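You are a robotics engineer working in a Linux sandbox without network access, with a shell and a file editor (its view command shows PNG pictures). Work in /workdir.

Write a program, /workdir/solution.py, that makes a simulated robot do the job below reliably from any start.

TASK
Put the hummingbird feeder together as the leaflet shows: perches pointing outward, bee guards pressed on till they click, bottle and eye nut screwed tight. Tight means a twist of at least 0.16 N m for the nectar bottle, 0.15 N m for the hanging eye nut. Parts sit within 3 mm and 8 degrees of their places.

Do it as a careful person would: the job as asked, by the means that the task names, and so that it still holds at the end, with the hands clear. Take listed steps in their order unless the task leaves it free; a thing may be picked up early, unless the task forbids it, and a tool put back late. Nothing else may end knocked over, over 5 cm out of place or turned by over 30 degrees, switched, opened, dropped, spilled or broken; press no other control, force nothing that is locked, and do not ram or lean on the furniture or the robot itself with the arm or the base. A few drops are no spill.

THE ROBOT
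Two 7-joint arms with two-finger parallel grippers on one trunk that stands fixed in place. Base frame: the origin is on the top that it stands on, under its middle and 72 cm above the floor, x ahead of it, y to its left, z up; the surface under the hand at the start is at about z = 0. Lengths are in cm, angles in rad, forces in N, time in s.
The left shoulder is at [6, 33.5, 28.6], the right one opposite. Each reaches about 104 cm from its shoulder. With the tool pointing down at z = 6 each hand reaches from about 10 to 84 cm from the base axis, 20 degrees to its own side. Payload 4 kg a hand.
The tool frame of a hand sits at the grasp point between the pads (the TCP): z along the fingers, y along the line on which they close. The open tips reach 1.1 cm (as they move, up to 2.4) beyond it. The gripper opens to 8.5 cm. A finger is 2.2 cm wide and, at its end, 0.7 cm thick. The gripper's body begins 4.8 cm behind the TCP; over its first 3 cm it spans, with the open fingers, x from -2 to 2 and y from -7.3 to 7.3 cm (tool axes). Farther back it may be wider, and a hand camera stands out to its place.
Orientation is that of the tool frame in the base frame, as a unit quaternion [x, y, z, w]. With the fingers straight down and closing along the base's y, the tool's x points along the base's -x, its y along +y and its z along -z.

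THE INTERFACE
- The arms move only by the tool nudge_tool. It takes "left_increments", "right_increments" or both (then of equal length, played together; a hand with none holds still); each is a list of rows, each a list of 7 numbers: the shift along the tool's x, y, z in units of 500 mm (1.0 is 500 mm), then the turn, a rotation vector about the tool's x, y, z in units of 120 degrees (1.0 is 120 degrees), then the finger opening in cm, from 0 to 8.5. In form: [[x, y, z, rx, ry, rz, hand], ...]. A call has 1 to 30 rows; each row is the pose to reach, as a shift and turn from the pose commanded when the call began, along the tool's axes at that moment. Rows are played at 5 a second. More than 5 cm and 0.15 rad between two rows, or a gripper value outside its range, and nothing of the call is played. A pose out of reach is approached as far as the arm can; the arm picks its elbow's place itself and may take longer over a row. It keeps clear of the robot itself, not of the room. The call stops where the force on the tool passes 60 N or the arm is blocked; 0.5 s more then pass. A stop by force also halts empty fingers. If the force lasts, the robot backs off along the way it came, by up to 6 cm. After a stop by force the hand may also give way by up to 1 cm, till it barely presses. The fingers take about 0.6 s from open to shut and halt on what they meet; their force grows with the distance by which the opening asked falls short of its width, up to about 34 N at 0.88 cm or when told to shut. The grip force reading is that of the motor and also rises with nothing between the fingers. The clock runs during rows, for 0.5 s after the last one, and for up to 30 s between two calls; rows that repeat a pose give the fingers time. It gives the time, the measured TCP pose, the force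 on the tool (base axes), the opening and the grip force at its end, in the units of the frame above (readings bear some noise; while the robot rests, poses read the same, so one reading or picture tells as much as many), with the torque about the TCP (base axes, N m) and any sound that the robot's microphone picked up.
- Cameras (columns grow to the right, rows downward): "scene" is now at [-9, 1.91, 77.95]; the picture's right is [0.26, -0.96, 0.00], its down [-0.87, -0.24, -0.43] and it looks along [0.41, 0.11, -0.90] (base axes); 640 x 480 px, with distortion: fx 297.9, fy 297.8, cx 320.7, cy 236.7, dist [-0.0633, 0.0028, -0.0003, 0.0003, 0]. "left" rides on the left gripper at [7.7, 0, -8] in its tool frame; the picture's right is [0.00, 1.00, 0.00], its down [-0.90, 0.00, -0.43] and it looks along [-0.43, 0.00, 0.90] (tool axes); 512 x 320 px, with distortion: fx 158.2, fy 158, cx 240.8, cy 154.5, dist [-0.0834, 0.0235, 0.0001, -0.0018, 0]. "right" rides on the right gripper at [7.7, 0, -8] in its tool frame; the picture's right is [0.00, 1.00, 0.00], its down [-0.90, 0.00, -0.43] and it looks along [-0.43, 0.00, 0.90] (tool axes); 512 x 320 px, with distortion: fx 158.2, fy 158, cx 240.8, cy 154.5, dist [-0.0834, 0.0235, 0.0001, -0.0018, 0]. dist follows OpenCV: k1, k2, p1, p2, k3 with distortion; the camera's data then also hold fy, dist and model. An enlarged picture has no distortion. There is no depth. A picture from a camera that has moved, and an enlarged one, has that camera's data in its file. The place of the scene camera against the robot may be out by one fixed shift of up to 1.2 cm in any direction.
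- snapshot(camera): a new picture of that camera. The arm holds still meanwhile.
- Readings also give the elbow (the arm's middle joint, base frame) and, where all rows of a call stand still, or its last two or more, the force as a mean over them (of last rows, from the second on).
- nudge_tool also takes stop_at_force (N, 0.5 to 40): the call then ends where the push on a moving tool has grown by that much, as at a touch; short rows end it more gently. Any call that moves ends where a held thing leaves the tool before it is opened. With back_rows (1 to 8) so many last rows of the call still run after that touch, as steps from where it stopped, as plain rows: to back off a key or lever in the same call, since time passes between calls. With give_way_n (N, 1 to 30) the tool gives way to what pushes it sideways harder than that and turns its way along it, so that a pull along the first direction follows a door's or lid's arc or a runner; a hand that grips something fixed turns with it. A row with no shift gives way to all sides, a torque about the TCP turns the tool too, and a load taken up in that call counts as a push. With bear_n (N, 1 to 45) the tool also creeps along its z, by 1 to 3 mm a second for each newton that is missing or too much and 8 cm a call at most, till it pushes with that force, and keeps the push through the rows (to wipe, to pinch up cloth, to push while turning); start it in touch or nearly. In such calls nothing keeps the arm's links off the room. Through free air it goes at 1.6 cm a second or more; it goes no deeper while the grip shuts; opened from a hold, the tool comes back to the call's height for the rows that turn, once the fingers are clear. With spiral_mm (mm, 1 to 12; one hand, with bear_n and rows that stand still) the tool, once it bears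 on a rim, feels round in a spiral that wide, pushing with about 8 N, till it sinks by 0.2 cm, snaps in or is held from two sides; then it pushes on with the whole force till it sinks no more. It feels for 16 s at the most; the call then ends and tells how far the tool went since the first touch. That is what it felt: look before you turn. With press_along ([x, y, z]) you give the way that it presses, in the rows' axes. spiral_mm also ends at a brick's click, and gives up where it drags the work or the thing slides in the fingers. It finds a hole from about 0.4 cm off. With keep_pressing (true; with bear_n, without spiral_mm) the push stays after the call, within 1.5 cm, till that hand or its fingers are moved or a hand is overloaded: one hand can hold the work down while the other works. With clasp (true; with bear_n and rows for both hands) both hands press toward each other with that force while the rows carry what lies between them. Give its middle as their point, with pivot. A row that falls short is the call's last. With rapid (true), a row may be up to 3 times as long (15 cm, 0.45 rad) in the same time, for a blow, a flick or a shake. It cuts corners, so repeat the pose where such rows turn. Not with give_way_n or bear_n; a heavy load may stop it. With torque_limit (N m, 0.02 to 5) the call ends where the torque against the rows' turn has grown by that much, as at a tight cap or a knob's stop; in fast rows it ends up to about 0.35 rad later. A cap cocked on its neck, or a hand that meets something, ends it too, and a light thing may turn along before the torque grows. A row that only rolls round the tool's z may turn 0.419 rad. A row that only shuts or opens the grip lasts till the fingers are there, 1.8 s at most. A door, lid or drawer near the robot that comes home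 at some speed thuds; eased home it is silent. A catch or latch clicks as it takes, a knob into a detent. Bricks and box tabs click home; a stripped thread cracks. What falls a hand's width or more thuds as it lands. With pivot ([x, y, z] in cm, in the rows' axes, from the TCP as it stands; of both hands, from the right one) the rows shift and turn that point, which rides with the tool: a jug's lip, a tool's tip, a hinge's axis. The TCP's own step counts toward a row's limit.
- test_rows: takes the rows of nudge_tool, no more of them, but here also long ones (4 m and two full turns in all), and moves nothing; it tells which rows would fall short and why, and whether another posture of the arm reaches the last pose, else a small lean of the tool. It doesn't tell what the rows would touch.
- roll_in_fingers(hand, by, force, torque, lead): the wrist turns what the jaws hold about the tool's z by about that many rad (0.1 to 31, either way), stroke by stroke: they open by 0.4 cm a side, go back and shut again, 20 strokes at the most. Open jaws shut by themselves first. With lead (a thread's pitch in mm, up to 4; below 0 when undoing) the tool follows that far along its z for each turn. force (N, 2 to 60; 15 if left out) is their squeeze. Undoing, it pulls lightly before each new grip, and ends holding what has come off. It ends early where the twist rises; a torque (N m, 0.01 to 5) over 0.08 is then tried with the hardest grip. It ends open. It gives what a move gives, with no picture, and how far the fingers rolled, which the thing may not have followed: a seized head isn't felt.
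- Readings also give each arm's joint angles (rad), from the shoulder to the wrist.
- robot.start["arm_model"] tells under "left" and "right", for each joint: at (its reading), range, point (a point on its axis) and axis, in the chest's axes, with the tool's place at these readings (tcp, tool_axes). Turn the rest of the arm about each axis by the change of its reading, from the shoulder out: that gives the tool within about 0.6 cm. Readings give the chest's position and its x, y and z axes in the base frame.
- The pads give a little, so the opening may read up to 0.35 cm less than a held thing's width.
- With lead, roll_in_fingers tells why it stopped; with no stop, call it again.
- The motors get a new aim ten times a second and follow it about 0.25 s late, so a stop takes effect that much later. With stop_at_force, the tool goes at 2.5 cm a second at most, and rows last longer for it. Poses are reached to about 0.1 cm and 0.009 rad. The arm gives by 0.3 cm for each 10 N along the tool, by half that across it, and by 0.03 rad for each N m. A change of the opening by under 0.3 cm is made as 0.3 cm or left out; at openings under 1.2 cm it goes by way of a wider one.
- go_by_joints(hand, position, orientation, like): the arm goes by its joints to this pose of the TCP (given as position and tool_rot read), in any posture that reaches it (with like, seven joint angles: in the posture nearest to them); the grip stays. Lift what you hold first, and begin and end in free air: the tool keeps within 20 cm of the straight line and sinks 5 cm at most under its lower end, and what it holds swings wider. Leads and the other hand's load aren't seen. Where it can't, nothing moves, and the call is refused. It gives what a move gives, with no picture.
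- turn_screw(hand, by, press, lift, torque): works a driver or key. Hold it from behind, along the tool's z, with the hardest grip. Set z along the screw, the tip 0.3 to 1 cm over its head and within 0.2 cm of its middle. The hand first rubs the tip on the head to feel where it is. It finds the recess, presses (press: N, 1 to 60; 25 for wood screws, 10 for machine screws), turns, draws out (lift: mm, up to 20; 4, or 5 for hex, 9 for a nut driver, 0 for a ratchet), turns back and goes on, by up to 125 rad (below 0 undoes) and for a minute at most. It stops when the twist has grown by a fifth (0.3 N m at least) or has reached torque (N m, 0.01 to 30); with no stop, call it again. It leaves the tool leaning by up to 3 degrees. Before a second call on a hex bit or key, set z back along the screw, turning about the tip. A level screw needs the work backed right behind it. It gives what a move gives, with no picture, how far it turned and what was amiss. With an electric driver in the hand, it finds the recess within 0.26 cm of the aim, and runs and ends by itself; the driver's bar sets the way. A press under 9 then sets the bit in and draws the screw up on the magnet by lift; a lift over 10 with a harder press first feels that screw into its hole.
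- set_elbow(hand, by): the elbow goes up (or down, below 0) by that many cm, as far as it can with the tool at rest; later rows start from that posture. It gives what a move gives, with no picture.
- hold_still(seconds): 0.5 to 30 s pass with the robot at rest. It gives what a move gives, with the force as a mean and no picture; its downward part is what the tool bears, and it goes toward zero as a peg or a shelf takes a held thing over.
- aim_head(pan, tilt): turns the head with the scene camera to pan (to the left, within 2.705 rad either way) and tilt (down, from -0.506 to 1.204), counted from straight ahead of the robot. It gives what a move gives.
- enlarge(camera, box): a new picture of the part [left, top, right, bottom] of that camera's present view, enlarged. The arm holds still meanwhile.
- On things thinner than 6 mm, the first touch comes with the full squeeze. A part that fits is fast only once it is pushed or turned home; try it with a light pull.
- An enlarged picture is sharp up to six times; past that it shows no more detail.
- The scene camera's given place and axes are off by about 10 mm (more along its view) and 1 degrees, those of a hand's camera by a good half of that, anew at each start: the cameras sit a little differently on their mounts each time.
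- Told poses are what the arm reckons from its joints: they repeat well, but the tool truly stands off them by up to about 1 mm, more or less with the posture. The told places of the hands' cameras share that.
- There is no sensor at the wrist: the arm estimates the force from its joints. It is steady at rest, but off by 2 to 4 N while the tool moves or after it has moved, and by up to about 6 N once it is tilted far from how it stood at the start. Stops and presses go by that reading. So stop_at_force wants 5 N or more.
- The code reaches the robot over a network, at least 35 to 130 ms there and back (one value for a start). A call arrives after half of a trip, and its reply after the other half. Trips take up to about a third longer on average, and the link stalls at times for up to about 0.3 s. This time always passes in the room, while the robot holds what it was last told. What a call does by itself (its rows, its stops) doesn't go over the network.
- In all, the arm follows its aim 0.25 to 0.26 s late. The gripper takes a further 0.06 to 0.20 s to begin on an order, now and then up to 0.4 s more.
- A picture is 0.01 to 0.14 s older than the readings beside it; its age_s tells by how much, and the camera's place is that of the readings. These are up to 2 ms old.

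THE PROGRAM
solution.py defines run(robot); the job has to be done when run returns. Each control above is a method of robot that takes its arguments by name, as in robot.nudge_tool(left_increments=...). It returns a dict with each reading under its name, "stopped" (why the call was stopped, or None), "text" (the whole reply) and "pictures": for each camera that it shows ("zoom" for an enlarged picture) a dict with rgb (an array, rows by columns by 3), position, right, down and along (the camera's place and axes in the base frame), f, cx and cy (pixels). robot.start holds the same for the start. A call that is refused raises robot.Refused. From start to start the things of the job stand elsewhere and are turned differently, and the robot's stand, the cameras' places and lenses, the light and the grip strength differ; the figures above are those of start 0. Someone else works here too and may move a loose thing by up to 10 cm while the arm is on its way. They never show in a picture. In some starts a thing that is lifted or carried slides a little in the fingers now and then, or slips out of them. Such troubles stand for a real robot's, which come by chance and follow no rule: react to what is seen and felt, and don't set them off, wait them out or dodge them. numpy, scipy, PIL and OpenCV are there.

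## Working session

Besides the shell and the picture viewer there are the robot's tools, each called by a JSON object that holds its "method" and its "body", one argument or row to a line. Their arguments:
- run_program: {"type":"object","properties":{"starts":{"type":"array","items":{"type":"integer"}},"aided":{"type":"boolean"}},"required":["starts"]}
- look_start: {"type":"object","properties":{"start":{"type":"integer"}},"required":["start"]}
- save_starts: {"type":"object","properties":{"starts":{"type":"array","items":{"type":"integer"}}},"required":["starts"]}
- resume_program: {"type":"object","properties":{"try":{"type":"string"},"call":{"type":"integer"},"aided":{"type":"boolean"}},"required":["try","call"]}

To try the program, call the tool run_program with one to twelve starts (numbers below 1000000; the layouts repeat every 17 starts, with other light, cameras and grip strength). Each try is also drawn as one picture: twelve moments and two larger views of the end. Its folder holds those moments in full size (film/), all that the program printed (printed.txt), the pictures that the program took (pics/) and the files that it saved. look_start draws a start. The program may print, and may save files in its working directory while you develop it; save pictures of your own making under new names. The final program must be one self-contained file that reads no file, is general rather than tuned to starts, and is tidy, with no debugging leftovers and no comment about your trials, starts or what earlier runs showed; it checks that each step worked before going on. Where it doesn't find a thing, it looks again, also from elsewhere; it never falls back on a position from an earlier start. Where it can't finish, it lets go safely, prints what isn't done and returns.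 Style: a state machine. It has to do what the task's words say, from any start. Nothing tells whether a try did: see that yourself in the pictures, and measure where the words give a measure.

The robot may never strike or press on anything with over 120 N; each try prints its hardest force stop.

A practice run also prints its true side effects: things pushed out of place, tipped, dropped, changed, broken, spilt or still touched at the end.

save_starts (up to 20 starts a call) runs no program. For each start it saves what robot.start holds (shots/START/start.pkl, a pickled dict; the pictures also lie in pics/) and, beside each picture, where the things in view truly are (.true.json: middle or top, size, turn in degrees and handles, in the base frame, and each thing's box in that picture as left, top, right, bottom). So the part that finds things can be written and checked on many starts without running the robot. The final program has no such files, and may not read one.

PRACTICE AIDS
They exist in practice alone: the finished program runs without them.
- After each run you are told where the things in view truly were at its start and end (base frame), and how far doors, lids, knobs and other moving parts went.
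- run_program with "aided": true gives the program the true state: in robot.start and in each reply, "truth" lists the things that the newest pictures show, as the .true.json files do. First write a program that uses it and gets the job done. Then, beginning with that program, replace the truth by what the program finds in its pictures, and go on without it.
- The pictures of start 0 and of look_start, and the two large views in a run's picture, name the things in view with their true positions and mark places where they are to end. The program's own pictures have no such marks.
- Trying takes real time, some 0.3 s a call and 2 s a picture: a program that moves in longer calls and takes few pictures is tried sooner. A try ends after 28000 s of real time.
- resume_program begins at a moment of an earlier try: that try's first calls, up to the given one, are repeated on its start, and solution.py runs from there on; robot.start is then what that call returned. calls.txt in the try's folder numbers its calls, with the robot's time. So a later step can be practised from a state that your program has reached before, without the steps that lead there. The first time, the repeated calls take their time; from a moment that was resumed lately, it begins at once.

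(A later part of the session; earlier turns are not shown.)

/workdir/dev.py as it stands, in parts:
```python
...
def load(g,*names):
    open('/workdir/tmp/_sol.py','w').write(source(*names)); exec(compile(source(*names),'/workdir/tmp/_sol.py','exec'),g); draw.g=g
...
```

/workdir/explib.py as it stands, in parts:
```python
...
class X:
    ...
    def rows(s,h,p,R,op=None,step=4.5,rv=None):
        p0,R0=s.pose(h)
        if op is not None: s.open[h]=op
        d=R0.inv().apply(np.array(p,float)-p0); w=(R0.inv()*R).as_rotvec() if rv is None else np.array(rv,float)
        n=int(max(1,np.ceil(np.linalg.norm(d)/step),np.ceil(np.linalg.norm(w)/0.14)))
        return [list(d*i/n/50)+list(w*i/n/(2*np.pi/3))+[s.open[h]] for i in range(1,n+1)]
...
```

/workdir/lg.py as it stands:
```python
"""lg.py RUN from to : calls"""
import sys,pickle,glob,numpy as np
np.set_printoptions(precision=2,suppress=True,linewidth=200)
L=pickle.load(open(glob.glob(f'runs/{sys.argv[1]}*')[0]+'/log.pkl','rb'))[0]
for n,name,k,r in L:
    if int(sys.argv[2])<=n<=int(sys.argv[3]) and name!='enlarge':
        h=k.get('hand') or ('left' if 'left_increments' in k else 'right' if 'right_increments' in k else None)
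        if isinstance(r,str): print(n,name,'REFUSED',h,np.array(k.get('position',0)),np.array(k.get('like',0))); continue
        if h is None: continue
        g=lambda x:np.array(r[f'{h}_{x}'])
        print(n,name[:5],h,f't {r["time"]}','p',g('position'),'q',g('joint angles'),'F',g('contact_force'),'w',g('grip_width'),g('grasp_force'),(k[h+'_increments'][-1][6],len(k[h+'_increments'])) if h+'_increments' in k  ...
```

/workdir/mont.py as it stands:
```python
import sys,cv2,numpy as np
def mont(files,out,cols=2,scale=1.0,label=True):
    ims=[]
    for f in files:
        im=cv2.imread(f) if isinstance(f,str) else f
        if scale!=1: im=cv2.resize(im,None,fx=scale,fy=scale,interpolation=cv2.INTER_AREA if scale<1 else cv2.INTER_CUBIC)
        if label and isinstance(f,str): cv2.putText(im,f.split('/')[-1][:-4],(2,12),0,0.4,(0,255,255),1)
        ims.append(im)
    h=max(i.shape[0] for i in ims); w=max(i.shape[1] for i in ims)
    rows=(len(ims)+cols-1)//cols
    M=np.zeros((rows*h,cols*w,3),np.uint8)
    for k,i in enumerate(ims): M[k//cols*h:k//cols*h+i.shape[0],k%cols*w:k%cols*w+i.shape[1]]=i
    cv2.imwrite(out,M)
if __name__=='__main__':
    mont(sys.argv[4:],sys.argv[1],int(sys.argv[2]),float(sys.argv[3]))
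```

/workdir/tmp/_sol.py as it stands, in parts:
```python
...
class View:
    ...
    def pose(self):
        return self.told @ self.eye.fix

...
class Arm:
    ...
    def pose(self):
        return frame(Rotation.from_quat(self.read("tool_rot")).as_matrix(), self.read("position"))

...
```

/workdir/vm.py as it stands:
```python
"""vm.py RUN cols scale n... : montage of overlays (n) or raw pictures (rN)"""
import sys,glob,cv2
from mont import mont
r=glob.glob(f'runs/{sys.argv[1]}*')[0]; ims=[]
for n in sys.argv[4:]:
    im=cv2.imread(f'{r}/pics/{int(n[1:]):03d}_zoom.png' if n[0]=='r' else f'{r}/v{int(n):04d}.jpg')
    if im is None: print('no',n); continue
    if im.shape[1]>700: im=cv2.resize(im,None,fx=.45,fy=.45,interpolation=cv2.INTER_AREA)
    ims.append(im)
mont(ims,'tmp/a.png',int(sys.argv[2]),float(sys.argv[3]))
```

```bash
cd /workdir && for s in 51 53 56 61 62; do echo "== $s"; grep -E 'twist|thread|True$|TROUBLE|gauge|inspect' runs/015_start$s/log.txt | grep -v 'find_feeder\|track' | cut -c1-130; done
```

```text
== 51
    gauge -0.02
     660 twist 0.07
     671 twist 0.16
     691 twist 0.39
     692 stroke 2.64/3.14 turned 19.0 z 2.04 tcp [29.01 16.16 14.82] q7 1.74 idle 0.06 w 5.6 True
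TROUBLE the feeder is not to be found
TROUBLE the grip on the eye nut is not as planned
    thread True 4.50 [-0.15 -0.03  0.8 ] [22.17, 22.1, 22.06, 22.02, 22.0]
     856 twist 0.07
     892 twist 0.10
     918 twist 0.53
     919 stroke 3.17/3.14 turned 38.0 z 17.52 tcp [31.26 17.82 21.6 ] q7 1.88 idle 0.05 w 0.5 True
[198] #923 t=1793 cpu=368 w=4666 inspect 
TROUBLE the feeder is not to be found
== 53
TROUBLE the grip on the cover is not as planned
    gauge -0.13
     759 twist 0.49
     760 stroke 3.31/3.15 turned 18.9 z 1.87 tcp [35.85 20.11 14.67] q7 2.43 idle -0.12 w 5.5 True
TROUBLE the left arm was stopped on its way: stopped (left hand): the held thing left the tool; the commanded pose is now the meas
    thread True 4.49 [-0.19  0.    0.85] [22.27, 22.26, 22.2, 22.17, 22.17]
     970 twist 0.42
     971 stroke 3.16/3.15 turned 38.1 z 17.37 tcp [35.74 20.14 21.45] q7 2.03 idle -0.02 w 0.5 True
[228] #975 t=1791 cpu=324 w=4385 inspect 
== 56
TROUBLE the grip on the flower is not as planned
TROUBLE the grip on the bee guard is not as planned
    gauge -0.48
     810 twist 0.47
     811 stroke 3.20/3.15 turned 19.1 z 2.02 tcp [ 30.24 -26.49  14.95] q7 -1.83 idle -0.04 w 5.5 True
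TROUBLE the eye nut slipped out of the fingers
    thread True 4.50 [0.22 0.25 0.76] [22.14, 22.13, 22.1, 22.04, 22.04]
     997 twist 0.45
     998 stroke 3.21/3.15 turned 38.1 z 17.50 tcp [ 30.99 -26.92  21.63] q7 -1.72 idle -0.02 w 0.5 True
[247] #1002 t=1869 cpu=378 w=4361 inspect 
== 61
TROUBLE the grip on the flower is not as planned
TROUBLE the grip on the flower is not as planned
    gauge -0.09
     767 twist 0.07
     786 twist 0.57
     787 stroke 1.13/3.22 turned 19.1 z 1.79 tcp [ 29.95 -24.6   14.57] q7 -0.31 idle 0.00 w 5.5 True
TROUBLE the right arm was stopped on its way: stopped (right hand): the held thing left the tool; the commanded pose is now the me
    thread True 4.49 [0.06 0.25 0.77] [22.12, 22.12, 22.07, 22.0, 22.01]
     993 twist 0.48
     994 stroke 3.29/3.14 turned 38.1 z 17.26 tcp [ 30.42 -24.24  21.34] q7 -1.92 idle 0.05 w 0.5 True
[232] #999 t=1918 cpu=342 w=4614 inspect 
== 62
    gauge 0.11
     742 twist 0.06
     777 twist 0.43
     778 stroke 2.85/3.14 turned 18.9 z 2.00 tcp [40.11 -5.44 14.81] q7 1.99 idle -0.05 w 5.5 True
    thread True 4.50 [-0.17 -0.26  0.89] [22.5, 22.48, 22.17, 22.14, 22.14]
     932 twist 0.01
     966 twist 0.50
     967 stroke 0.26/3.15 turned 38.3 z 17.44 tcp [40.21 -5.65 21.66] q7 -0.20 idle -0.21 w 0.5 True
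[213] #971 t=1870 cpu=296 w=4714 inspect 
```

```bash
cd /workdir && grep -v 'None$' runs/015_start52/log.txt | grep -v 'track_feeder True' | awk '/look bottle/{f=1} f' | cut -c1-150 | head -70; grep -n -B8 -A6 'finds no way' runs/015_start52/log.txt | cut -c1-150 | head -50
```

```text
[173] #663 t=1203 cpu=261 w=2616 look bottle [32.07 -7.9   2.77] tilt 90 s 0.50
[174] #666 t=1208 cpu=263 w=2625 make_plan bottle [32.2  -8.07  2.87] tilt 91 s 0.63
   transfer right seat 0 0 5.22 lean 51>40 w 5.55 open 7.3 7.3 to [29.21 17.98  1.97] tilt 0
[175] #666 t=1208 cpu=268 w=2631 pick 
   671 track True [ 0.24 -0.28  0.03 -0.31 -0.3  -0.15] z -0.14 s 0.51
[176] #675 t=1231 cpu=268 w=2653 carry 
   679 measure_load True [-0.1   0.05 -0.    0.04 -1.16  0.15] s 0.70 w 5.57 y 0.04
[177] #680 t=1239 cpu=270 w=2669 insert 
   683 measure_load True [-0.01  0.02  0.04  0.36 -0.09  0.33] s 0.76 w 5.57 y 0.07
    local [-0.01  0.02  0.05] 0.76 0.85
   685 nudge_tool stopped in row 10 (right hand): the force on the tool changed by as much as was asked; the commanded pose now  
    gauge -0.17
   688 nudge_tool stopped in row 10 (right hand): the force on the tool changed by as much as was asked; the commanded pose now  
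    release at [-0.05  0.03  0.79]
[178] #690 t=1254 cpu=271 w=2699 verify 
   693 seated True [ 0.17 -0.2  -0.03 -0.75 -0.24 -0.  ] s 0.61 seen 0.98
[179] #693 t=1255 cpu=274 w=2708 screw 
     703 stroke 1.05/1.05 turned 1.0 z 2.79 tcp [29.24 18.2  15.68] q7 -1.34 idle 0.06 w 5.6 False
     710 stroke 3.14/3.14 turned 4.2 z 2.61 tcp [29.21 18.3  15.23] q7 -1.67 idle 0.00 w 5.6 False
     717 stroke 3.14/3.14 turned 7.3 z 2.43 tcp [29.3  18.23 14.53] q7 -1.75 idle -0.10 w 5.6 False
     724 stroke 3.14/3.14 turned 10.5 z 2.25 tcp [29.21 18.27 14.41] q7 -1.75 idle -0.06 w 5.5 False
     731 stroke 3.15/3.14 turned 13.6 z 2.07 tcp [29.2  18.24 14.13] q7 -1.73 idle 0.05 w 5.6 False
     738 stroke 3.13/3.13 turned 16.8 z 1.90 tcp [29.12 18.31 14.08] q7 -1.69 idle -0.05 w 5.5 False
     750 stroke 3.14/3.14 turned 19.9 z 1.73 tcp [29.1  18.38 14.1 ] q7 -1.70 idle 0.01 w 5.5 False
     762 stroke 2.99/3.14 turned 22.9 z 1.56 tcp [29.05 18.45 14.09] q7 -1.58 idle 0.01 w 5.6 False
     774 stroke 2.99/3.29 turned 25.9 z 1.41 tcp [28.96 18.42 14.11] q7 -1.45 idle -0.10 w 5.6 False
     786 stroke 3.44/3.44 turned 29.3 z 1.23 tcp [29.07 18.4  14.08] q7 -1.66 idle -0.03 w 5.6 False
     797 stroke 2.99/3.14 turned 32.3 z 1.06 tcp [29.11 18.47 14.1 ] q7 -1.70 idle -0.12 w 5.6 False
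TROUBLE the bottle could not be screwed tight
[180] #799 t=1462 cpu=278 w=3558 recover 
[181] #799 t=1462 cpu=278 w=3558 verify 
   801 track_feeder False [0. 0. 0. 0. 0. 0.] s [0.38 0.43]
   802 find_feeder True [-0.33  0.81  0.05  0.08  0.03 -0.01]
   803 seated True [ 0.18 -0.25  0.   -0.03 -0.09 -0.  ] s 0.53 seen 1.00
[182] #803 t=1463 cpu=283 w=3573 screw 
   807 track_feeder False [0. 0. 0. 0. 0. 0.] s [0.36 0.42]
   808 find_feeder True [ 0.43 -0.32 -0.01 -0.05 -0.08  0.66]
     813 stroke 0.49/0.67 turned 32.8 z 1.07 tcp [29.36 18.75 14.09] q7 -1.22 idle -0.05 w 5.5 False
     826 stroke 3.32/3.32 turned 36.1 z 0.89 tcp [29.36 18.77 14.06] q7 -1.59 idle 0.02 w 5.6 False
     838 stroke 2.99/3.14 turned 39.1 z 0.77 tcp [29.25 18.83 14.07] q7 -1.66 idle -0.06 w 5.6 False
     850 stroke 2.99/3.29 turned 42.1 z 0.62 tcp [29.19 18.85 14.07] q7 -1.55 idle 0.02 w 5.6 False
     863 stroke 3.44/3.44 turned 45.6 z 0.47 tcp [29.21 18.86 14.04] q7 -1.76 idle -0.06 w 5.6 False
TROUBLE the bottle could not be screwed tight
[183] #865 t=1578 cpu=288 w=4048 recover 
[184] #865 t=1578 cpu=288 w=4048 verify 
   868 seated True [-0.05 -0.02  0.01 -0.01  0.5  -0.  ] s 0.57 seen 1.00
[185] #868 t=1579 cpu=291 w=4057 screw 
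   872 nudge_tool stopped in row 16 (right hand): the force on the tool changed by as much as was asked; the commanded pose now  
TROUBLE the bottle could not be screwed tight
[186] #873 t=1592 cpu=292 w=4076 recover 
[187] #873 t=1592 cpu=292 w=4077 verify 
   876 seated True [-0.07 -0.01  0.01  0.17  0.72 -0.  ] s 0.55 seen 1.00
[188] #876 t=1594 cpu=295 w=4086 screw 
   881 nudge_tool stopped in row 17 (right hand): the force on the tool changed by as much as was asked; the commanded pose now  
TROUBLE the bottle could not be screwed tight
[189] #882 t=1608 cpu=298 w=4111 recover 
[190] #882 t=1608 cpu=298 w=4111 verify 
   885 seated True [-0.09  0.01  0.01  0.15  0.83 -0.  ] s 0.59 seen 1.00
[191] #885 t=1609 cpu=300 w=4119 screw 
   890 nudge_tool stopped in row 17 (right hand): the force on the tool changed by as much as was asked; the commanded pose now  
TROUBLE the bottle could not be screwed tight
[192] #891 t=1623 cpu=303 w=4145 recover 
[193] #891 t=1623 cpu=303 w=4145 verify 
   894 seated True [-0.07  0.03  0.01  0.36  0.65 -0.  ] s 0.59 seen 1.00
[194] #894 t=1624 cpu=306 w=4154 screw 
   898 nudge_tool stopped in row 17 (right hand): the force on the tool changed by as much as was asked; the commanded pose now  
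TROUBLE the bottle could not be screwed tight
[195] #899 t=1636 cpu=307 w=4171 recover 
[196] #899 t=1636 cpu=307 w=4171 verify 
   902 seated True [-0.08 -0.01  0.01  0.12  0.77 -0.  ] s 0.56 seen 1.00
92-[51] #190 t=369 cpu=115 w=772 verify 
93-   192 track_feeder True [ 0.09  0.06 -0.01  0.02 -0.02 -0.18] s [0.65 0.56]
94-   193 seated True [ 0.03  0.04  0.09 -0.58  1.39 -0.22] s 0.85 seen 0.91
95-[52] #193 t=370 cpu=115 w=779 tick 
96-[53] #193 t=370 cpu=115 w=779 choose 
97-[54] #193 t=370 cpu=116 w=779 search 
98-[55] #197 t=380 cpu=117 w=791 choose 
99-[56] #197 t=380 cpu=117 w=791 search 
100:TROUBLE the left arm finds no way to its goal
101-[57] #197 t=380 cpu=118 w=793 recover 
102-[58] #197 t=380 cpu=118 w=793 choose 
103-[59] #197 t=380 cpu=118 w=793 search 
104-[60] #203 t=392 cpu=120 w=811 choose 
105-[61] #203 t=392 cpu=120 w=811 resurvey 
106-[62] #214 t=398 cpu=125 w=842 choose 
--
314-   562 track True [-0.    0.   -0.01  0.81 -0.28 -0.26] z 0.08 s 0.83
315-[151] #566 t=970 cpu=236 w=2149 carry 
316-  REFUSED go_by_joints it found no way there; nothing moved
317-  REFUSED go_by_joints it found no way there; nothing moved
318-  REFUSED go_by_joints it found no way there; nothing moved
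319-  REFUSED go_by_joints it found no way there; nothing moved
320-  REFUSED go_by_joints it found no way there; nothing moved
321-  REFUSED go_by_joints it found no way there; nothing moved
322:TROUBLE the left arm finds no way to its goal
323-[152] #578 t=1026 cpu=237 w=2257 recover 
324-[153] #578 t=1026 cpu=237 w=2257 replan 
325-[154] #578 t=1026 cpu=238 w=2258 carry 
326-  REFUSED go_by_joints it found no way there; nothing moved
327-  REFUSED go_by_joints it found no way there; nothing moved
328-  REFUSED go_by_joints it found no way there; nothing moved
```

```bash
cd /workdir && cat > lt.py <<'E'
"""lt.py RUN from to : calls with torque"""
import sys,pickle,glob,numpy as np
from scipy.spatial.transform import Rotation as R
np.set_printoptions(precision=2,suppress=True,linewidth=200)
L=pickle.load(open(glob.glob(f'runs/{sys.argv[1]}*')[0]+'/log.pkl','rb'))[0]
for n,name,k,r in L:
    if int(sys.argv[2])<=n<=int(sys.argv[3]) and name=='nudge_tool' and not isinstance(r,str):
        h='left' if 'left_increments' in k else 'right'
        g=lambda x:np.array(r[f'{h}_{x}']); rows=np.array(k[h+'_increments'])
        print(n,f't {r["time"]:.0f}','p',g('position'),f'q7 {g("joint angles")[6]:.2f}','F',g('contact_force').round(1),'T',g('ft_torque'),'w',g('grip_width'),len(rows),f'rz {rows[-1][5]*2.094:.2f}',k.get('bear_n',''),(r['stopped'] or '')[:20],r.get('heard',''))
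E
python lt.py 015_start52 694 765
```

```text
694 t 1259 p [31.31 15.84 17.31] q7 -1.10 F [-0.9  1.2  0. ] T [-0.13 -0.06  0.07] w 7.64 1 rz -0.00   
699 t 1271 p [29.18 18.14 15.72] q7 -0.43 F [0.1 0.8 3.6] T [-0.22 -0.12  0.16] w 7.64 17 rz 0.00   
700 t 1272 p [29.17 18.15 15.82] q7 -0.43 F [0.3 0.6 3.6] T [-0.1   0.05  0.13] w 5.6 1 rz 0.00   
701 t 1274 p [29.18 18.18 15.81] q7 -0.43 F [-2.3 -4.2 22.1] T [-0.21  0.01  0.06] w 5.6 5 rz 0.00 22.0  
702 t 1276 p [29.24 18.21 15.68] q7 -1.34 F [-0.3 -3.  21.2] T [-0.28  0.29  0.03] w 5.6 5 rz 1.05 22.0  
703 t 1277 p [29.24 18.2  15.68] q7 -1.34 F [ 1.2 -0.2 11.8] T [-0.1   0.23  0.04] w 5.6 1 rz 0.00   
704 t 1278 p [29.23 18.14 15.68] q7 -1.34 F [1.7 0.9 1.4] T [-0.16  0.28  0.04] w 7.6 1 rz -0.00   
705 t 1282 p [29.24 18.13 14.97] q7 1.07 F [ 1.4 -0.3  1.8] T [-0.03  0.04  0.1 ] w 7.6 8 rz -3.14   
706 t 1282 p [29.2  18.15 15.71] q7 1.08 F [ 1.   1.1 -1.2] T [-0.22  0.1   0.02] w 7.6 1 rz 0.00   
707 t 1284 p [29.21 18.13 15.7 ] q7 1.08 F [ 0.6  1.2 -0.1] T [-0.26  0.02  0.03] w 5.6 1 rz -0.00   
708 t 1286 p [29.22 18.13 15.65] q7 1.08 F [-1.1 -5.2 21.6] T [-0.46  0.06  0.  ] w 5.6 5 rz 0.00 22.0  
709 t 1291 p [29.21 18.31 15.23] q7 -1.67 F [-0.4 -2.4 20.7] T [-0.17  0.07  0.07] w 5.6 13 rz -3.14 22.0  
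710 t 1292 p [29.21 18.3  15.23] q7 -1.67 F [ 0.6  0.5 11.3] T [-0.03 -0.01  0.06] w 5.6 1 rz 0.00   
711 t 1293 p [29.21 18.3  15.23] q7 -1.67 F [0.5 0.1 2.6] T [0.   0.   0.04] w 7.6 1 rz -0.00   
712 t 1296 p [29.23 18.09 14.59] q7 1.02 F [-0.4  2.1 -0.2] T [-0.31 -0.09  0.01] w 7.6 8 rz -3.14   
713 t 1297 p [29.18 18.19 15.5 ] q7 1.02 F [-1.1  2.  -2.5] T [-0.32 -0.26 -0.14] w 7.6 1 rz -0.00   
714 t 1299 p [29.2  18.15 15.51] q7 1.02 F [-1.   1.8 -1.8] T [-0.2  -0.1  -0.06] w 5.6 1 rz 0.00   
715 t 1300 p [29.2  18.16 15.37] q7 1.02 F [-2.1 -4.3 20. ] T [-0.5  -0.07 -0.1 ] w 5.6 5 rz 0.00 22.0  
716 t 1309 p [29.29 18.22 14.54] q7 -1.75 F [ 0.3 -4.1 21.9] T [-0.32  0.14  0.16] w 5.6 13 rz -3.14 22.0  
717 t 1310 p [29.3  18.23 14.53] q7 -1.75 F [ 1.6 -2.7 10.8] T [-0.01  0.06  0.03] w 5.57 1 rz 0.00   
718 t 1312 p [29.27 18.21 14.53] q7 -1.75 F [1.4 0.5 1.4] T [-0.07  0.16 -0.04] w 7.68 1 rz -0.00   
719 t 1315 p [29.2  18.22 14.27] q7 1.02 F [ 0.  -0.4  8.8] T [ 0.05 -0.1  -0.12] w 7.68 8 rz -3.14   
720 t 1316 p [29.16 18.13 14.9 ] q7 1.03 F [0.3 1.  1.3] T [-0.12  0.02 -0.06] w 7.68 1 rz -0.00   
721 t 1317 p [29.16 18.14 14.95] q7 1.03 F [-0.2  0.3  0.9] T [-0.12 -0.06 -0.03] w 5.53 1 rz -0.00   
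722 t 1319 p [29.16 18.17 14.91] q7 1.02 F [-1.3 -5.4 22.5] T [-0.41  0.07 -0.06] w 5.53 5 rz -0.00 22.0  
723 t 1325 p [29.21 18.28 14.41] q7 -1.75 F [-0.2 -3.4 21.5] T [-0.44  0.01  0.1 ] w 5.47 13 rz -3.14 22.0  
724 t 1326 p [29.21 18.27 14.41] q7 -1.75 F [ 0.7 -0.5 12.2] T [-0.27 -0.08  0.09] w 5.47 1 rz -0.00   
725 t 1327 p [29.2  18.27 14.41] q7 -1.75 F [1.1 0.9 3.1] T [-0.18  0.    0.09] w 7.6 1 rz -0.00   
726 t 1331 p [29.17 18.33 14.25] q7 1.03 F [-1.4  1.9  6.8] T [-0.32 -0.2  -0.13] w 7.6 8 rz -3.14   
727 t 1331 p [29.16 18.19 14.68] q7 1.04 F [-0.4  0.1 -1. ] T [-0.06 -0.15  0.  ] w 7.6 1 rz 0.00   
728 t 1333 p [29.15 18.2  14.67] q7 1.04 F [-0.5  0.4 -0.4] T [-0.08 -0.13  0.  ] w 5.6 1 rz -0.00   
729 t 1334 p [29.16 18.22 14.52] q7 1.04 F [-1.7 -5.7 22. ] T [-0.25 -0.01  0.05] w 5.6 5 rz -0.00 22.0  
730 t 1340 p [29.2  18.25 14.12] q7 -1.73 F [-0.7 -5.1 20.9] T [-0.3  -0.09  0.11] w 5.6 13 rz -3.14 22.0  
731 t 1340 p [29.2  18.24 14.13] q7 -1.73 F [ 0.3 -1.  11.8] T [-0.22 -0.16  0.1 ] w 5.6 1 rz -0.00   
732 t 1342 p [29.19 18.24 14.13] q7 -1.73 F [0.6 0.2 3. ] T [-0.1   0.01  0.06] w 7.68 1 rz -0.00   
733 t 1345 p [29.19 18.31 14.24] q7 1.03 F [-0.9 -0.9 10.9] T [ 0.01 -0.18 -0.03] w 7.68 8 rz -3.14   
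734 t 1346 p [29.2  18.19 14.26] q7 1.05 F [-1.8  1.1  0.7] T [-0.12 -0.32  0.01] w 7.68 1 rz -0.00   
735 t 1348 p [29.19 18.15 14.28] q7 1.04 F [-1.7  0.7  0.2] T [-0.15 -0.1  -0.06] w 5.53 1 rz -0.00   
736 t 1349 p [29.19 18.18 14.25] q7 1.04 F [-2.7 -5.1 21.5] T [-0.4   0.   -0.05] w 5.53 5 rz -0.00 22.0  
737 t 1354 p [29.12 18.31 14.08] q7 -1.69 F [-1.2 -4.1 22.5] T [-0.45  0.19  0.17] w 5.53 13 rz 3.13 22.0  
738 t 1355 p [29.12 18.31 14.08] q7 -1.69 F [-0.6 -1.1 11.4] T [-0.14  0.14  0.13] w 5.53 1 rz -0.00   
739 t 1357 p [29.13 18.31 14.1 ] q7 -1.69 F [0.6 0.3 1.9] T [0.07 0.01 0.13] w 7.6 1 rz -0.00   
740 t 1360 p [29.26 18.26 14.23] q7 1.05 F [ 1.2  1.  10.7] T [-0.2  -0.05 -0.1 ] w 7.6 8 rz -3.14   
741 t 1361 p [29.22 18.19 14.26] q7 1.05 F [1.9 1.9 3.4] T [-0.29  0.1   0.01] w 7.6 1 rz -0.00   
742 t 1362 p [29.16 18.19 14.27] q7 1.05 F [1.2 1.8 3.6] T [-0.25  0.14  0.04] w 5.53 1 rz -0.00   
743 t 1364 p [29.16 18.21 14.26] q7 1.05 F [-0.1 -3.7 21.7] T [-0.42  0.2   0.01] w 5.53 5 rz -0.00 22.0  
744 t 1366 p [29.17 18.31 14.22] q7 0.43 F [-2.5 -1.3 19.7] T [-0.56 -0.29  0.07] w 5.53 3 rz 0.70 22.0  
745 t 1367 p [29.13 18.31 14.19] q7 -0.02 F [ 0.  -3.6 21. ] T [-0.25  0.28  0.02] w 5.53 6 rz 0.50 22.0  
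746 t 1369 p [29.12 18.3  14.17] q7 -0.45 F [ 0.1 -4.4 22. ] T [-0.36  0.29  0.07] w 5.53 6 rz 0.50 22.0  
747 t 1371 p [29.1  18.32 14.15] q7 -0.89 F [-1.2 -0.7 21.3] T [-0.49  0.07  0.14] w 5.53 6 rz 0.50 22.0  
748 t 1372 p [29.09 18.35 14.13] q7 -1.31 F [-1.6 -0.9 22.4] T [-0.66  0.02  0.02] w 5.53 6 rz 0.50 22.0  
749 t 1374 p [29.1  18.38 14.09] q7 -1.70 F [-2.7 -1.3 19.4] T [-0.44 -0.21  0.11] w 5.53 5 rz 0.45 22.0  
750 t 1375 p [29.1  18.38 14.1 ] q7 -1.70 F [-1.9  0.9 11.7] T [-0.33 -0.27  0.11] w 5.53 1 rz 0.00   
751 t 1376 p [29.1  18.34 14.11] q7 -1.69 F [-1.1 -0.5  1.4] T [ 0.19 -0.38  0.12] w 7.64 1 rz 0.00   
752 t 1380 p [29.3  18.26 14.24] q7 1.05 F [ 0.8  0.3 13.7] T [-0.2  -0.05 -0.07] w 7.64 8 rz -3.14   
753 t 1381 p [29.31 18.23 14.25] q7 1.05 F [1.9 1.8 9.2] T [-0.26  0.   -0.08] w 7.64 1 rz -0.00   
754 t 1382 p [29.21 18.24 14.28] q7 1.05 F [1.8 1.6 8.2] T [-0.29  0.17  0.03] w 5.57 1 rz 0.00   
755 t 1384 p [29.21 18.25 14.26] q7 1.04 F [ 1.1 -2.  22.8] T [-0.44  0.25  0.01] w 5.57 5 rz -0.00 22.0  
756 t 1386 p [29.18 18.21 14.24] q7 0.60 F [-0.1 -5.2 20.8] T [-0.21 -0.26 -0.01] w 5.57 6 rz 0.50 22.0  
757 t 1387 p [29.18 18.31 14.2 ] q7 0.15 F [ 0.  -2.7 22.6] T [-0.42 -0.05  0.02] w 5.57 6 rz 0.50 22.0  
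758 t 1389 p [29.09 18.3  14.16] q7 -0.29 F [-1.7 -4.6 19.7] T [-0.15 -0.11 -0.01] w 5.57 6 rz 0.50 22.0  
759 t 1391 p [29.06 18.34 14.14] q7 -0.72 F [-0.8 -2.  21.1] T [-0.43  0.11 -0.06] w 5.57 6 rz 0.50 22.0  
760 t 1393 p [29.02 18.4  14.12] q7 -1.15 F [-1.   0.  21.4] T [-0.63  0.17  0.07] w 5.57 6 rz 0.50 22.0  
761 t 1395 p [29.02 18.47 14.08] q7 -1.58 F [-2.8  1.5 19.2] T [-0.74 -0.03  0.08] w 5.57 6 rz 0.50 22.0  
762 t 1396 p [29.05 18.45 14.09] q7 -1.58 F [-1.8  3.3 11.5] T [-0.64 -0.09  0.01] w 5.57 1 rz 0.00   
763 t 1397 p [29.06 18.4  14.12] q7 -1.58 F [-0.6  1.5  1.8] T [-0.28 -0.17 -0.02] w 7.68 1 rz 0.00   
764 t 1401 p [29.3  18.33 14.23] q7 1.19 F [ 2.9  1.  14.4] T [-0.24  0.25 -0.07] w 7.64 8 rz -3.14   
765 t 1402 p [29.31 18.32 14.24] q7 1.18 F [ 3.5  1.5 11. ] T [-0.26  0.26 -0.08] w 7.64 1 rz 0.00   
```

```bash
cd /workdir && python - <<'E'
import cv2,glob
fs=sorted(glob.glob('runs/015_start52/film/*')); print(fs)
E
python vm.py 015_start52 3 0.8 693 801 803 868 876 902
```

```text
['runs/015_start52/film/00_0s.png', 'runs/015_start52/film/01_79s.png', 'runs/015_start52/film/02_136s.png', 'runs/015_start52/film/03_210s.png', 'runs/015_start52/film/04_294s.png', 'runs/015_start52/film/05_408s.png', 'runs/015_start52/film/06_623s.png', 'runs/015_start52/film/07_852s.png', 'runs/015_start52/film/08_1123s.png', 'runs/015_start52/film/09_1312s.png', 'runs/015_start52/film/10_1532s.png', 'runs/015_start52/film/11_1701s.png']
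```

View /workdir/tmp/a.png

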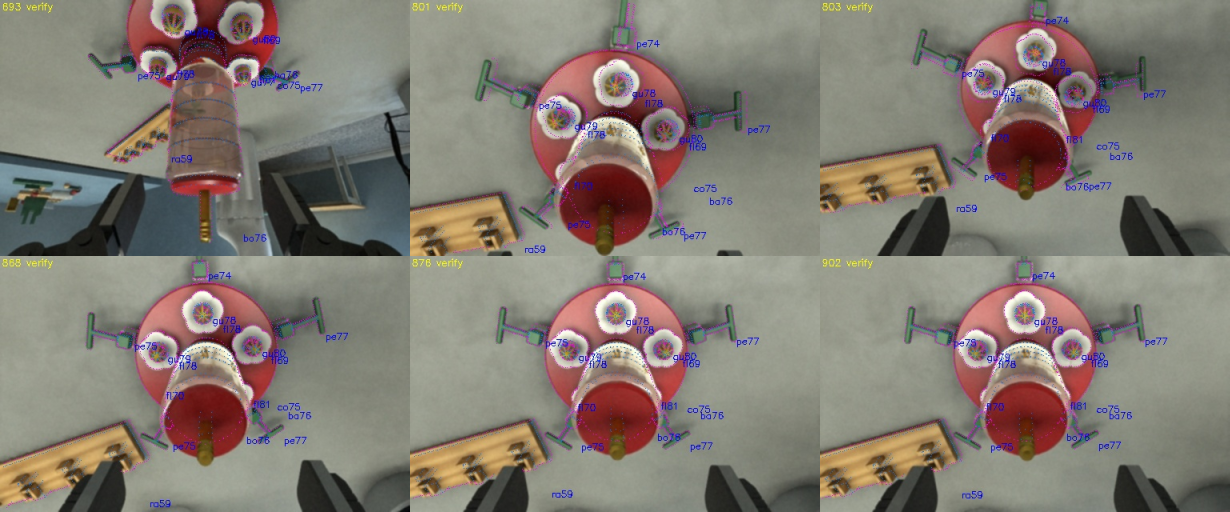

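```bash
cd /workdir && python lg.py 015_start52 684 718 | cut -c1-170; python lg.py 015_start54 718 738 | cut -c1-170; sed -n 1,190p src/c_parts.py | grep -n -i -A14 'BOTTLE *='
```

```text
684 nudge right t 1244.8 p [28.67 17.62 14.84] q [ 0.79  0.72 -0.01  1.58 -0.83  0.99 -1.09] F [0.2 2.  2.2] w 5.57 21.1 (0.0, 2) 
685 nudge right t 1247.4 p [28.65 17.64 13.94] q [ 0.78  0.74 -0.01  1.59 -0.85  0.97 -1.07] F [-1.3  2.2  4.7] w 5.57 20.9 (0.0, 11) stopped in row 10 (right hand)
686 nudge right t 1248.1 p [28.6  17.63 14.45] q [ 0.78  0.73 -0.01  1.59 -0.84  0.98 -1.08] F [-0.7  3.2  0.9] w 5.57 20.1 (0.0, 1) 
687 nudge right t 1248.9 p [29.26 18.1  14.53] q [ 0.78  0.74 -0.01  1.56 -0.84  1.   -1.08] F [0.  0.5 1. ] w 5.57 21.2 (0.0, 1) 
688 nudge right t 1251.6 p [29.17 18.15 13.46] q [ 0.78  0.76 -0.02  1.57 -0.84  0.98 -1.07] F [ 0.6 -1.1  3.2] w 5.57 21.4 (0.0, 10) stopped in row 10 (right hand)
689 nudge right t 1252.7 p [29.17 18.14 13.45] q [ 0.78  0.76 -0.02  1.57 -0.84  0.98 -1.07] F [ 0.5 -1.1  3. ] w 7.35 0.1 (7.35, 1) 
690 nudge right t 1254.3 p [31.34 15.82 17.36] q [ 0.73  0.7   0.01  1.54 -0.8   1.09 -1.1 ] F [-0.8  1.3  0. ] w 7.35 0.0 (7.35, 5) 
694 nudge right t 1259.3 p [31.31 15.84 17.31] q [ 0.73  0.7   0.01  1.54 -0.8   1.09 -1.1 ] F [-0.9  1.2  0. ] w 7.64 0.1 (7.6, 1) 
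695 go_by right t 1260.7 p [31.4  15.83 24.34] q [ 0.74  0.61  0.02  1.45 -0.75  1.22 -1.24] F [-0.6  0.1 -1. ] w 7.64 0.1  
696 go_by right t 1263.7 p [29.06 18.07 23.73] q [ 1.13  0.66 -0.04  1.15  0.03  1.34 -0.44] F [-0.9 -1.   0.8] w 7.64 0.1  
699 nudge right t 1270.7 p [29.18 18.14 15.72] q [ 1.13  0.72 -0.02  1.29  0.01  1.12 -0.43] F [0.1 0.8 3.6] w 7.64 0.0 (7.6, 17) 
700 nudge right t 1272.5 p [29.17 18.15 15.82] q [ 1.13  0.72 -0.02  1.29  0.02  1.13 -0.43] F [0.3 0.6 3.6] w 5.6 20.4 (0.0, 1) 
701 nudge right t 1274.0 p [29.18 18.18 15.81] q [ 1.13  0.72 -0.02  1.3   0.02  1.12 -0.43] F [-2.3 -4.2 22.1] w 5.6 21.3 (0.0, 5) 
702 nudge right t 1276.1 p [29.24 18.21 15.68] q [ 1.28  0.72  0.24  1.31 -0.17  1.12 -1.34] F [-0.3 -3.  21.2] w 5.6 21.1 (0.0, 5) 
703 nudge right t 1276.9 p [29.24 18.2  15.68] q [ 1.28  0.72  0.24  1.31 -0.17  1.12 -1.34] F [ 1.2 -0.2 11.8] w 5.6 20.5 (0.0, 1) 
704 nudge right t 1278.5 p [29.23 18.14 15.68] q [ 1.28  0.72  0.24  1.31 -0.17  1.12 -1.34] F [1.7 0.9 1.4] w 7.6 0.0 (7.6, 1) 
705 nudge right t 1281.6 p [29.24 18.13 14.97] q [ 0.64  1.03 -1.18  1.28  0.93  1.4   1.07] F [ 1.4 -0.3  1.8] w 7.6 0.1 (7.6, 8) 
706 nudge right t 1282.3 p [29.2  18.15 15.71] q [ 0.64  1.02 -1.18  1.27  0.92  1.41  1.08] F [ 1.   1.1 -1.2] w 7.6 0.0 (7.6, 1) 
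707 nudge right t 1284.0 p [29.21 18.13 15.7 ] q [ 0.64  1.02 -1.18  1.27  0.92  1.41  1.08] F [ 0.6  1.2 -0.1] w 5.6 20.9 (0.0, 1) 
708 nudge right t 1285.5 p [29.22 18.13 15.65] q [ 0.65  1.02 -1.17  1.27  0.92  1.41  1.08] F [-1.1 -5.2 21.6] w 5.6 20.8 (0.0, 5) 
709 nudge right t 1290.8 p [29.21 18.31 15.23] q [ 0.94  0.76 -0.39  1.3   0.3   1.13 -1.67] F [-0.4 -2.4 20.7] w 5.6 21.0 (0.0, 13) 
710 nudge right t 1291.5 p [29.21 18.3  15.23] q [ 0.94  0.76 -0.39  1.3   0.3   1.13 -1.67] F [ 0.6  0.5 11.3] w 5.6 20.7 (0.0, 1) 
711 nudge right t 1292.9 p [29.21 18.3  15.23] q [ 0.94  0.76 -0.39  1.3   0.3   1.13 -1.67] F [0.5 0.1 2.6] w 7.6 0.2 (7.6, 1) 
712 nudge right t 1296.3 p [29.23 18.09 14.59] q [ 0.62  1.09 -1.29  1.29  1.03  1.46  1.02] F [-0.4  2.1 -0.2] w 7.6 0.0 (7.6, 8) 
713 nudge right t 1297.1 p [29.18 18.19 15.5 ] q [ 0.62  1.08 -1.29  1.27  1.02  1.47  1.02] F [-1.1  2.  -2.5] w 7.6 0.1 (7.6, 1) 
714 nudge right t 1298.7 p [29.2  18.15 15.51] q [ 0.62  1.08 -1.29  1.28  1.02  1.47  1.02] F [-1.   1.8 -1.8] w 5.6 20.7 (0.0, 1) 
715 nudge right t 1300.3 p [29.2  18.16 15.37] q [ 0.62  1.08 -1.28  1.28  1.02  1.46  1.02] F [-2.1 -4.3 20. ] w 5.6 20.9 (0.0, 5) 
716 nudge right t 1309.2 p [29.29 18.22 14.54] q [ 0.87  0.79 -0.52  1.31  0.41  1.13 -1.75] F [ 0.3 -4.1 21.9] w 5.6 21.3 (0.0, 13) 
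717 nudge right t 1309.9 p [29.3  18.23 14.53] q [ 0.87  0.8  -0.52  1.3   0.41  1.14 -1.75] F [ 1.6 -2.7 10.8] w 5.57 20.8 (0.0, 1) 
718 nudge right t 1311.5 p [29.27 18.21 14.53] q [ 0.87  0.8  -0.52  1.3   0.41  1.14 -1.75] F [1.4 0.5 1.4] w 7.68 0.1 (7.6, 1) 
719 nudge left t 1267.8 p [51.75  1.98 15.79] q [ 0.6   0.7   0.01  1.33 -0.01  1.11 -0.07] F [ 0.3 -0.3  0.4] w 7.64 0.0 (7.6, 16) 
720 nudge left t 1269.6 p [51.77  2.   15.83] q [ 0.6   0.7   0.01  1.33 -0.01  1.11 -0.07] F [0.2 0.2 0.2] w 5.56 29.0 (0.0, 1) 
721 nudge left t 1271.1 p [51.87  1.92 15.81] q [ 0.6   0.7   0.01  1.34 -0.01  1.1  -0.07] F [-4.8  4.8 22.3] w 5.56 28.9 (0.0, 5) 
722 nudge left t 1274.2 p [52.    1.92 15.7 ] q [ 0.37  0.74 -0.41  1.32  0.31  1.13  1.34] F [-2.1  4.5 22.4] w 5.56 28.4 (0.0, 7) 
723 nudge left t 1274.9 p [52.    1.92 15.7 ] q [ 0.37  0.74 -0.41  1.33  0.31  1.13  1.34] F [ 0.8  2.1 11. ] w 5.56 28.8 (0.0, 1) 
724 nudge left t 1276.3 p [51.99  1.93 15.7 ] q [ 0.37  0.74 -0.41  1.33  0.31  1.12  1.34] F [-0.1  0.5 -0.3] w 7.64 0.1 (7.6, 1) 
725 nudge left t 1279.4 p [51.7   1.95 14.89] q [ 1.14  0.93  1.13  1.37 -0.83  1.35 -0.99] F [-0.5  0.6 -0.4] w 7.64 0.1 (7.6, 8) 
726 nudge left t 1280.2 p [51.78  1.99 15.76] q [ 1.14  0.92  1.13  1.36 -0.82  1.36 -0.99] F [-0.7 -0.3 -1.5] w 7.64 0.0 (7.6, 1) 
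727 nudge left t 1281.8 p [51.76  1.98 15.8 ] q [ 1.14  0.92  1.13  1.36 -0.82  1.36 -0.99] F [-1.7 -0.2  0.7] w 5.56 28.8 (0.0, 1) 
728 nudge left t 1283.4 p [51.78  1.97 15.78] q [ 1.13  0.92  1.12  1.36 -0.82  1.36 -0.99] F [-7.6  2.4 22.8] w 5.56 29.1 (0.0, 5) 
729 nudge left t 1289.5 p [51.79  1.91 15.5 ] q [ 0.73  0.7   0.26  1.35 -0.19  1.1   1.72] F [-5.6  3.3 22.2] w 5.56 28.5 (0.0, 13) 
730 nudge left t 1290.3 p [51.78  1.91 15.51] q [ 0.73  0.7   0.26  1.35 -0.18  1.1   1.71] F [-2.6  1.1 11.1] w 5.56 29.3 (0.0, 1) 
731 nudge left t 1291.9 p [51.76  1.91 15.5 ] q [ 0.73  0.7   0.25  1.35 -0.18  1.1   1.71] F [ 0.  -0.4 -0.4] w 7.64 0.0 (7.6, 1) 
732 nudge left t 1295.3 p [51.73  1.99 14.81] q [ 1.2   1.06  1.38  1.38 -1.03  1.49 -0.86] F [-0.3  0.6 -1. ] w 7.64 0.1 (7.6, 8) 
733 nudge left t 1296.1 p [51.71  1.95 15.55] q [ 1.2   1.05  1.38  1.37 -1.02  1.5  -0.87] F [-0.5 -0.4 -0.5] w 7.64 0.0 (7.6, 1) 
734 nudge left t 1297.8 p [51.73  1.96 15.58] q [ 1.2   1.05  1.38  1.37 -1.02  1.5  -0.87] F [-0.3 -0.3 -0.6] w 5.56 29.0 (0.0, 1) 
735 nudge left t 1299.3 p [51.75  1.96 15.57] q [ 1.19  1.04  1.37  1.37 -1.02  1.5  -0.87] F [-5.9  1.6 21.9] w 5.56 29.1 (0.0, 5) 
736 nudge left t 1304.5 p [51.87  1.9  15.31] q [ 0.9   0.74  0.57  1.36 -0.41  1.15  1.87] F [-5.3  2.3 22.9] w 5.51 28.7 (0.0, 13) 
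737 nudge left t 1305.6 p [51.87  1.9  15.32] q [ 0.9   0.74  0.56  1.36 -0.41  1.14  1.88] F [-2.6  1.  11.9] w 5.51 28.5 (0.0, 1) 
738 nudge left t 1307.1 p [51.85  1.91 15.32] q [ 0.9   0.74  0.56  1.36 -0.41  1.14  1.87] F [-0.4 -0.1 -0.2] w 7.59 0.0 (7.6, 1) 
169:BOTTLE = Kind("bottle", bottle_meshes() + [STUD], "red", period=0, rests=((90, 0), (0, 0)), leans=(70, 80, 100, 110),
170-              grips=round_grips(5.55, (10.2, 10.8, 11.4)) + round_grips(5.55, (7.4, 8.0, 8.6)), spacing=0.35)
171-BOTTLE.paints += [("gold", Solid(STUD)), ("white", BOTTLE.solid)]
172-MOAT = Kind("ant moat", [lathe([(0.45, 0), (2.25, 0), (2.66, 2.15), (2.38, 2.15), (2.0, 0.3), (0.9, 0.3), (0.9, 2.0),
173-                                (0.57, 2.0), (0.45, 1.85), (0.45, 0)], 32)],
174-            "green", period=0, rests=((0, 0), (180, 0)), leans=TUMBLED, drops=(0, 25, 45, 57),
175-            grips=round_grips(5.3, (1.5, 1.8, 2.1)))
176-MOAT.paints.append(("white", MOAT.solid))
177-NUT = Kind("eye nut", nut_meshes(), "gold", period=PI, rests=((0, 0), (109, 0)), leans=TUMBLED, drops=(0, 12, 24),
178-           grips=nut_grips(), spacing=0.15)
179-RACK = Kind("rack", rack_meshes(), "wood", inner=0.5, spacing=0.35)
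180-STAND = Kind("stand", [block((-3.55, 3.55), (-3.55, 3.55), (0, 1.1)), pipe(1.3, 2.4, 0.5, 2.75)], "wood",
181-             period=PI / 2, inner=0.5, spacing=0.3)
182-SHEET = turn(Y * PI / 6)
183-LEAFLET = Kind("leaflet", [placed(SHEET, block((0, 0.3), (-21.2, 21.2), (0, 30.3))),
```

```bash
cd /workdir && cat > sh.sh <<'E'
#!/bin/bash
# sh.sh RUN fromCP toCP
awk -v a=$2 -v b=$3 '/^\[/{k=substr($1,2,length($1)-2)+0} k>=a&&k<=b' runs/$1/log.txt | grep -v 'None$' | grep -v 'track_feeder True' | grep -v '\] .* \(choose\|tick\) $' | sed 's/; the commanded pose.*//; s/the force on the tool changed by as much as was asked/force/; s/ w=[0-9]*//' | cut -c1-${4:-140}
E
chmod +x sh.sh; grep -n 'TROUBLE' runs/015_start57/log.txt | cut -c1-100; ./sh.sh 015_start57 28 110
```

```text
16:TROUBLE the left arm was stopped on its way: stopped (left hand): the held thing left the tool; t
71:TROUBLE the right arm was stopped on its way: stopped in row 19 (right hand): the held thing left
[28] #118 t=235 cpu=73 make_plan flower [14.74 26.7   0.02] tilt 0 s 0.85
   transfer right seat 0 0 2.12 lean 10>10 w 3.6 open 5.4 5.4 to [33.21 17.24  2.39] tilt 0
[29] #118 t=235 cpu=75 pick 
   122 track True [-0.05 -0.    0.    0.09  0.12 -0.07] z 0.02 s 0.85
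[30] #126 t=252 cpu=75 carry 
   130 measure_load True [-0.1  -0.05  0.01  0.05  0.07  1.21] s 0.73 w 3.33 y -0.03
[31] #131 t=257 cpu=76 insert 
   134 measure_load True [-0.01 -0.    0.    0.13 -0.35  0.24] s 0.73 w 3.33 y -0.03
    local [-0.04 -0.02  0.01] 0.63 0.43
   136 nudge_tool stopped in row 10 (right hand): force
   137 nudge_tool  {'the right tool went since the first touch': [0.05, -0.29, 0.0]}
    spiral [-0.06  0.08  1.45] -> [ 0.07 -0.28  0.03]
    release at [ 0.02 -0.31  0.03]
[32] #140 t=286 cpu=76 verify 
   143 seated True [-0.03 -0.04  0.04  0.26  0.52  2.56] s 0.88 seen 0.90
[35] #143 t=287 cpu=77 look flower [ 28.58 -34.38   0.  ] tilt 0 s 0.81
[36] #148 t=294 cpu=79 make_plan flower [ 28.68 -33.93  -0.03] tilt 0 s 0.81
   transfer right seat 0 0 0.73 lean 10>10 w 3.6 open 5.4 5.4 to [24.57 17.77  2.39] tilt 0
[37] #148 t=294 cpu=79 pick 
   152 track True [ 0.08 -0.02  0.03  0.25 -0.78 -0.02] z -0.02 s 0.89
[38] #156 t=308 cpu=80 carry 
  REFUSED go_by_joints it found no way there; nothing moved
   159 nudge_tool stopped in row 19 (right hand): the held thing left the tool
TROUBLE the right arm was stopped on its way: stopped in row 19 (right hand): the held thing left the tool
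[39] #159 t=317 cpu=80 recover 
[41] #164 t=324 cpu=81 look flower [67.14 -2.8  -0.  ] tilt 0 s 0.76
[42] #172 t=338 cpu=87 make_plan flower [67.22 -3.03  0.69] tilt 178 s 0.50
[44] #172 t=338 cpu=87 look flower [ 23.36 -23.72   0.  ] tilt 0 s 0.65
[45] #178 t=352 cpu=90 make_plan flower [ 23.07 -24.09   0.03] tilt 0 s 0.86
   transfer left seat 0 0 0.87 lean 0>0 w 3.6 open 5.4 5.4 to [32.09 22.6   2.41] tilt 0
[46] #178 t=352 cpu=91 pick 
   182 track True [ 0.    0.03  0.02 -0.52  0.59  0.13] z 0.04 s 0.89
[47] #186 t=365 cpu=91 carry 
   190 measure_load True [ 0.08 -0.12  0.02 -0.01 -0.05 -0.14] s 0.84 w 3.33 y -0.03
[48] #191 t=371 cpu=93 insert 
   194 measure_load True [ 0.01 -0.   -0.01 -0.05  0.08  0.05] s 0.82 w 3.33 y -0.03
    local [-0.05  0.01 -0.02] 0.80 0.00
   196 nudge_tool stopped in row 19 (left hand): force
    release at [-0.01 -0.    0.03]
[49] #198 t=383 cpu=93 verify 
   201 seated True [-0.01 -0.05  0.03 -0.54  0.59  0.42] s 0.90 seen 0.92
[52] #201 t=384 cpu=94 look flower [  5.37 -27.27   1.46] tilt 60 s 0.48
[54] #204 t=390 cpu=94 look flower [67.22 -3.03  0.69] tilt 178 s 0.50
[55] #213 t=407 cpu=101 make_plan flower [67.11 -2.98  0.88] tilt 178 s 0.50
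[57] #213 t=407 cpu=101 look flower [67.11 -2.98  0.88] tilt 178 s 0.50
[59] #216 t=416 cpu=103 search 
[61] #221 t=428 cpu=104 search 
[63] #224 t=432 cpu=105 search 
[65] #230 t=446 cpu=108 look flower [29.43 38.32  2.03] tilt 100 s 0.58
[67] #235 t=458 cpu=114 resurvey 
[69] #246 t=468 cpu=122 look flower [38.38 17.82  0.  ] tilt 0 s 0.85
[71] #249 t=481 cpu=126 look flower [36.63  1.8   0.  ] tilt 0 s 0.78
[72] #253 t=488 cpu=128 make_plan flower [36.4   1.66 -0.02] tilt 0 s 0.83
   transfer left seat 0 0 0.84 lean 0>0 w 3.6 open 5.4 5.4 to [28.75 13.8   2.42] tilt 0
[73] #253 t=488 cpu=129 pick 
   257 track True [-0.05 -0.08  0.04 -0.69  0.66  0.02] z 0.00 s 0.92
[74] #261 t=503 cpu=130 carry 
   264 measure_load True [ 0.03  0.09 -0.02 -0.01  0.28  0.75] s 0.77 w 3.33 y 0.00
[75] #265 t=506 cpu=131 insert 
   268 measure_load True [-0.   -0.    0.01  0.02 -0.01 -0.01] s 0.76 w 3.33 y 0.00
    local [0.01 0.04 0.01] 0.92 0.20
   270 nudge_tool stopped in row 18 (left hand): force
    release at [0.03 0.05 0.  ]
[76] #272 t=518 cpu=132 verify 
   275 seated True [ 0.04 -0.02  0.04 -0.73  0.42 -0.3 ] s 0.86 seen 0.91
[79] #275 t=519 cpu=132 look flower [ 48.92 -14.32   0.  ] tilt 0 s 0.77
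[80] #280 t=526 cpu=134 make_plan flower [ 48.71 -14.18  -0.02] tilt 0 s 0.84
   transfer left seat 0 0 2.79 lean 10>10 w 3.6 open 5.4 5.4 to [26.49 22.41  2.41] tilt 0
[81] #280 t=526 cpu=137 pick 
   284 track True [-0.02 -0.1   0.02 -1.11  1.36  0.16] z -0.03 s 0.93
[82] #288 t=542 cpu=137 carry 
   292 measure_load True [ 0.11 -0.1  -0.03 -0.2   0.45 -0.35] s 0.84 w 3.33 y -0.03
[83] #293 t=548 cpu=139 insert 
   296 measure_load True [ 0.01 -0.   -0.01  0.07 -0.01  0.03] s 0.83 w 3.33 y -0.03
    local [-0.09  0.08 -0.02] 0.85 0.00
   298 nudge_tool stopped in row 19 (left hand): force
    release at [-0.08  0.04  0.02]
[84] #300 t=560 cpu=139 verify 
   303 seated True [ 0.01 -0.01  0.02 -1.06 -0.7  -0.04] s 0.90 seen 0.93
[87] #303 t=561 cpu=140 search 
[89] #306 t=568 cpu=142 search 
[91] #309 t=573 cpu=144 search 
[93] #315 t=588 cpu=145 resurvey 
[95] #327 t=595 cpu=151 look flower [38.38 17.82  0.  ] tilt 0 s 0.82
[97] #330 t=606 cpu=153 search 
[99] #333 t=611 cpu=156 search 
[101] #336 t=617 cpu=158 search 
[103] #342 t=630 cpu=161 search 
[105] #345 t=635 cpu=164 search 
[107] #350 t=648 cpu=166 search 
[109] #353 t=653 cpu=167 search 
```

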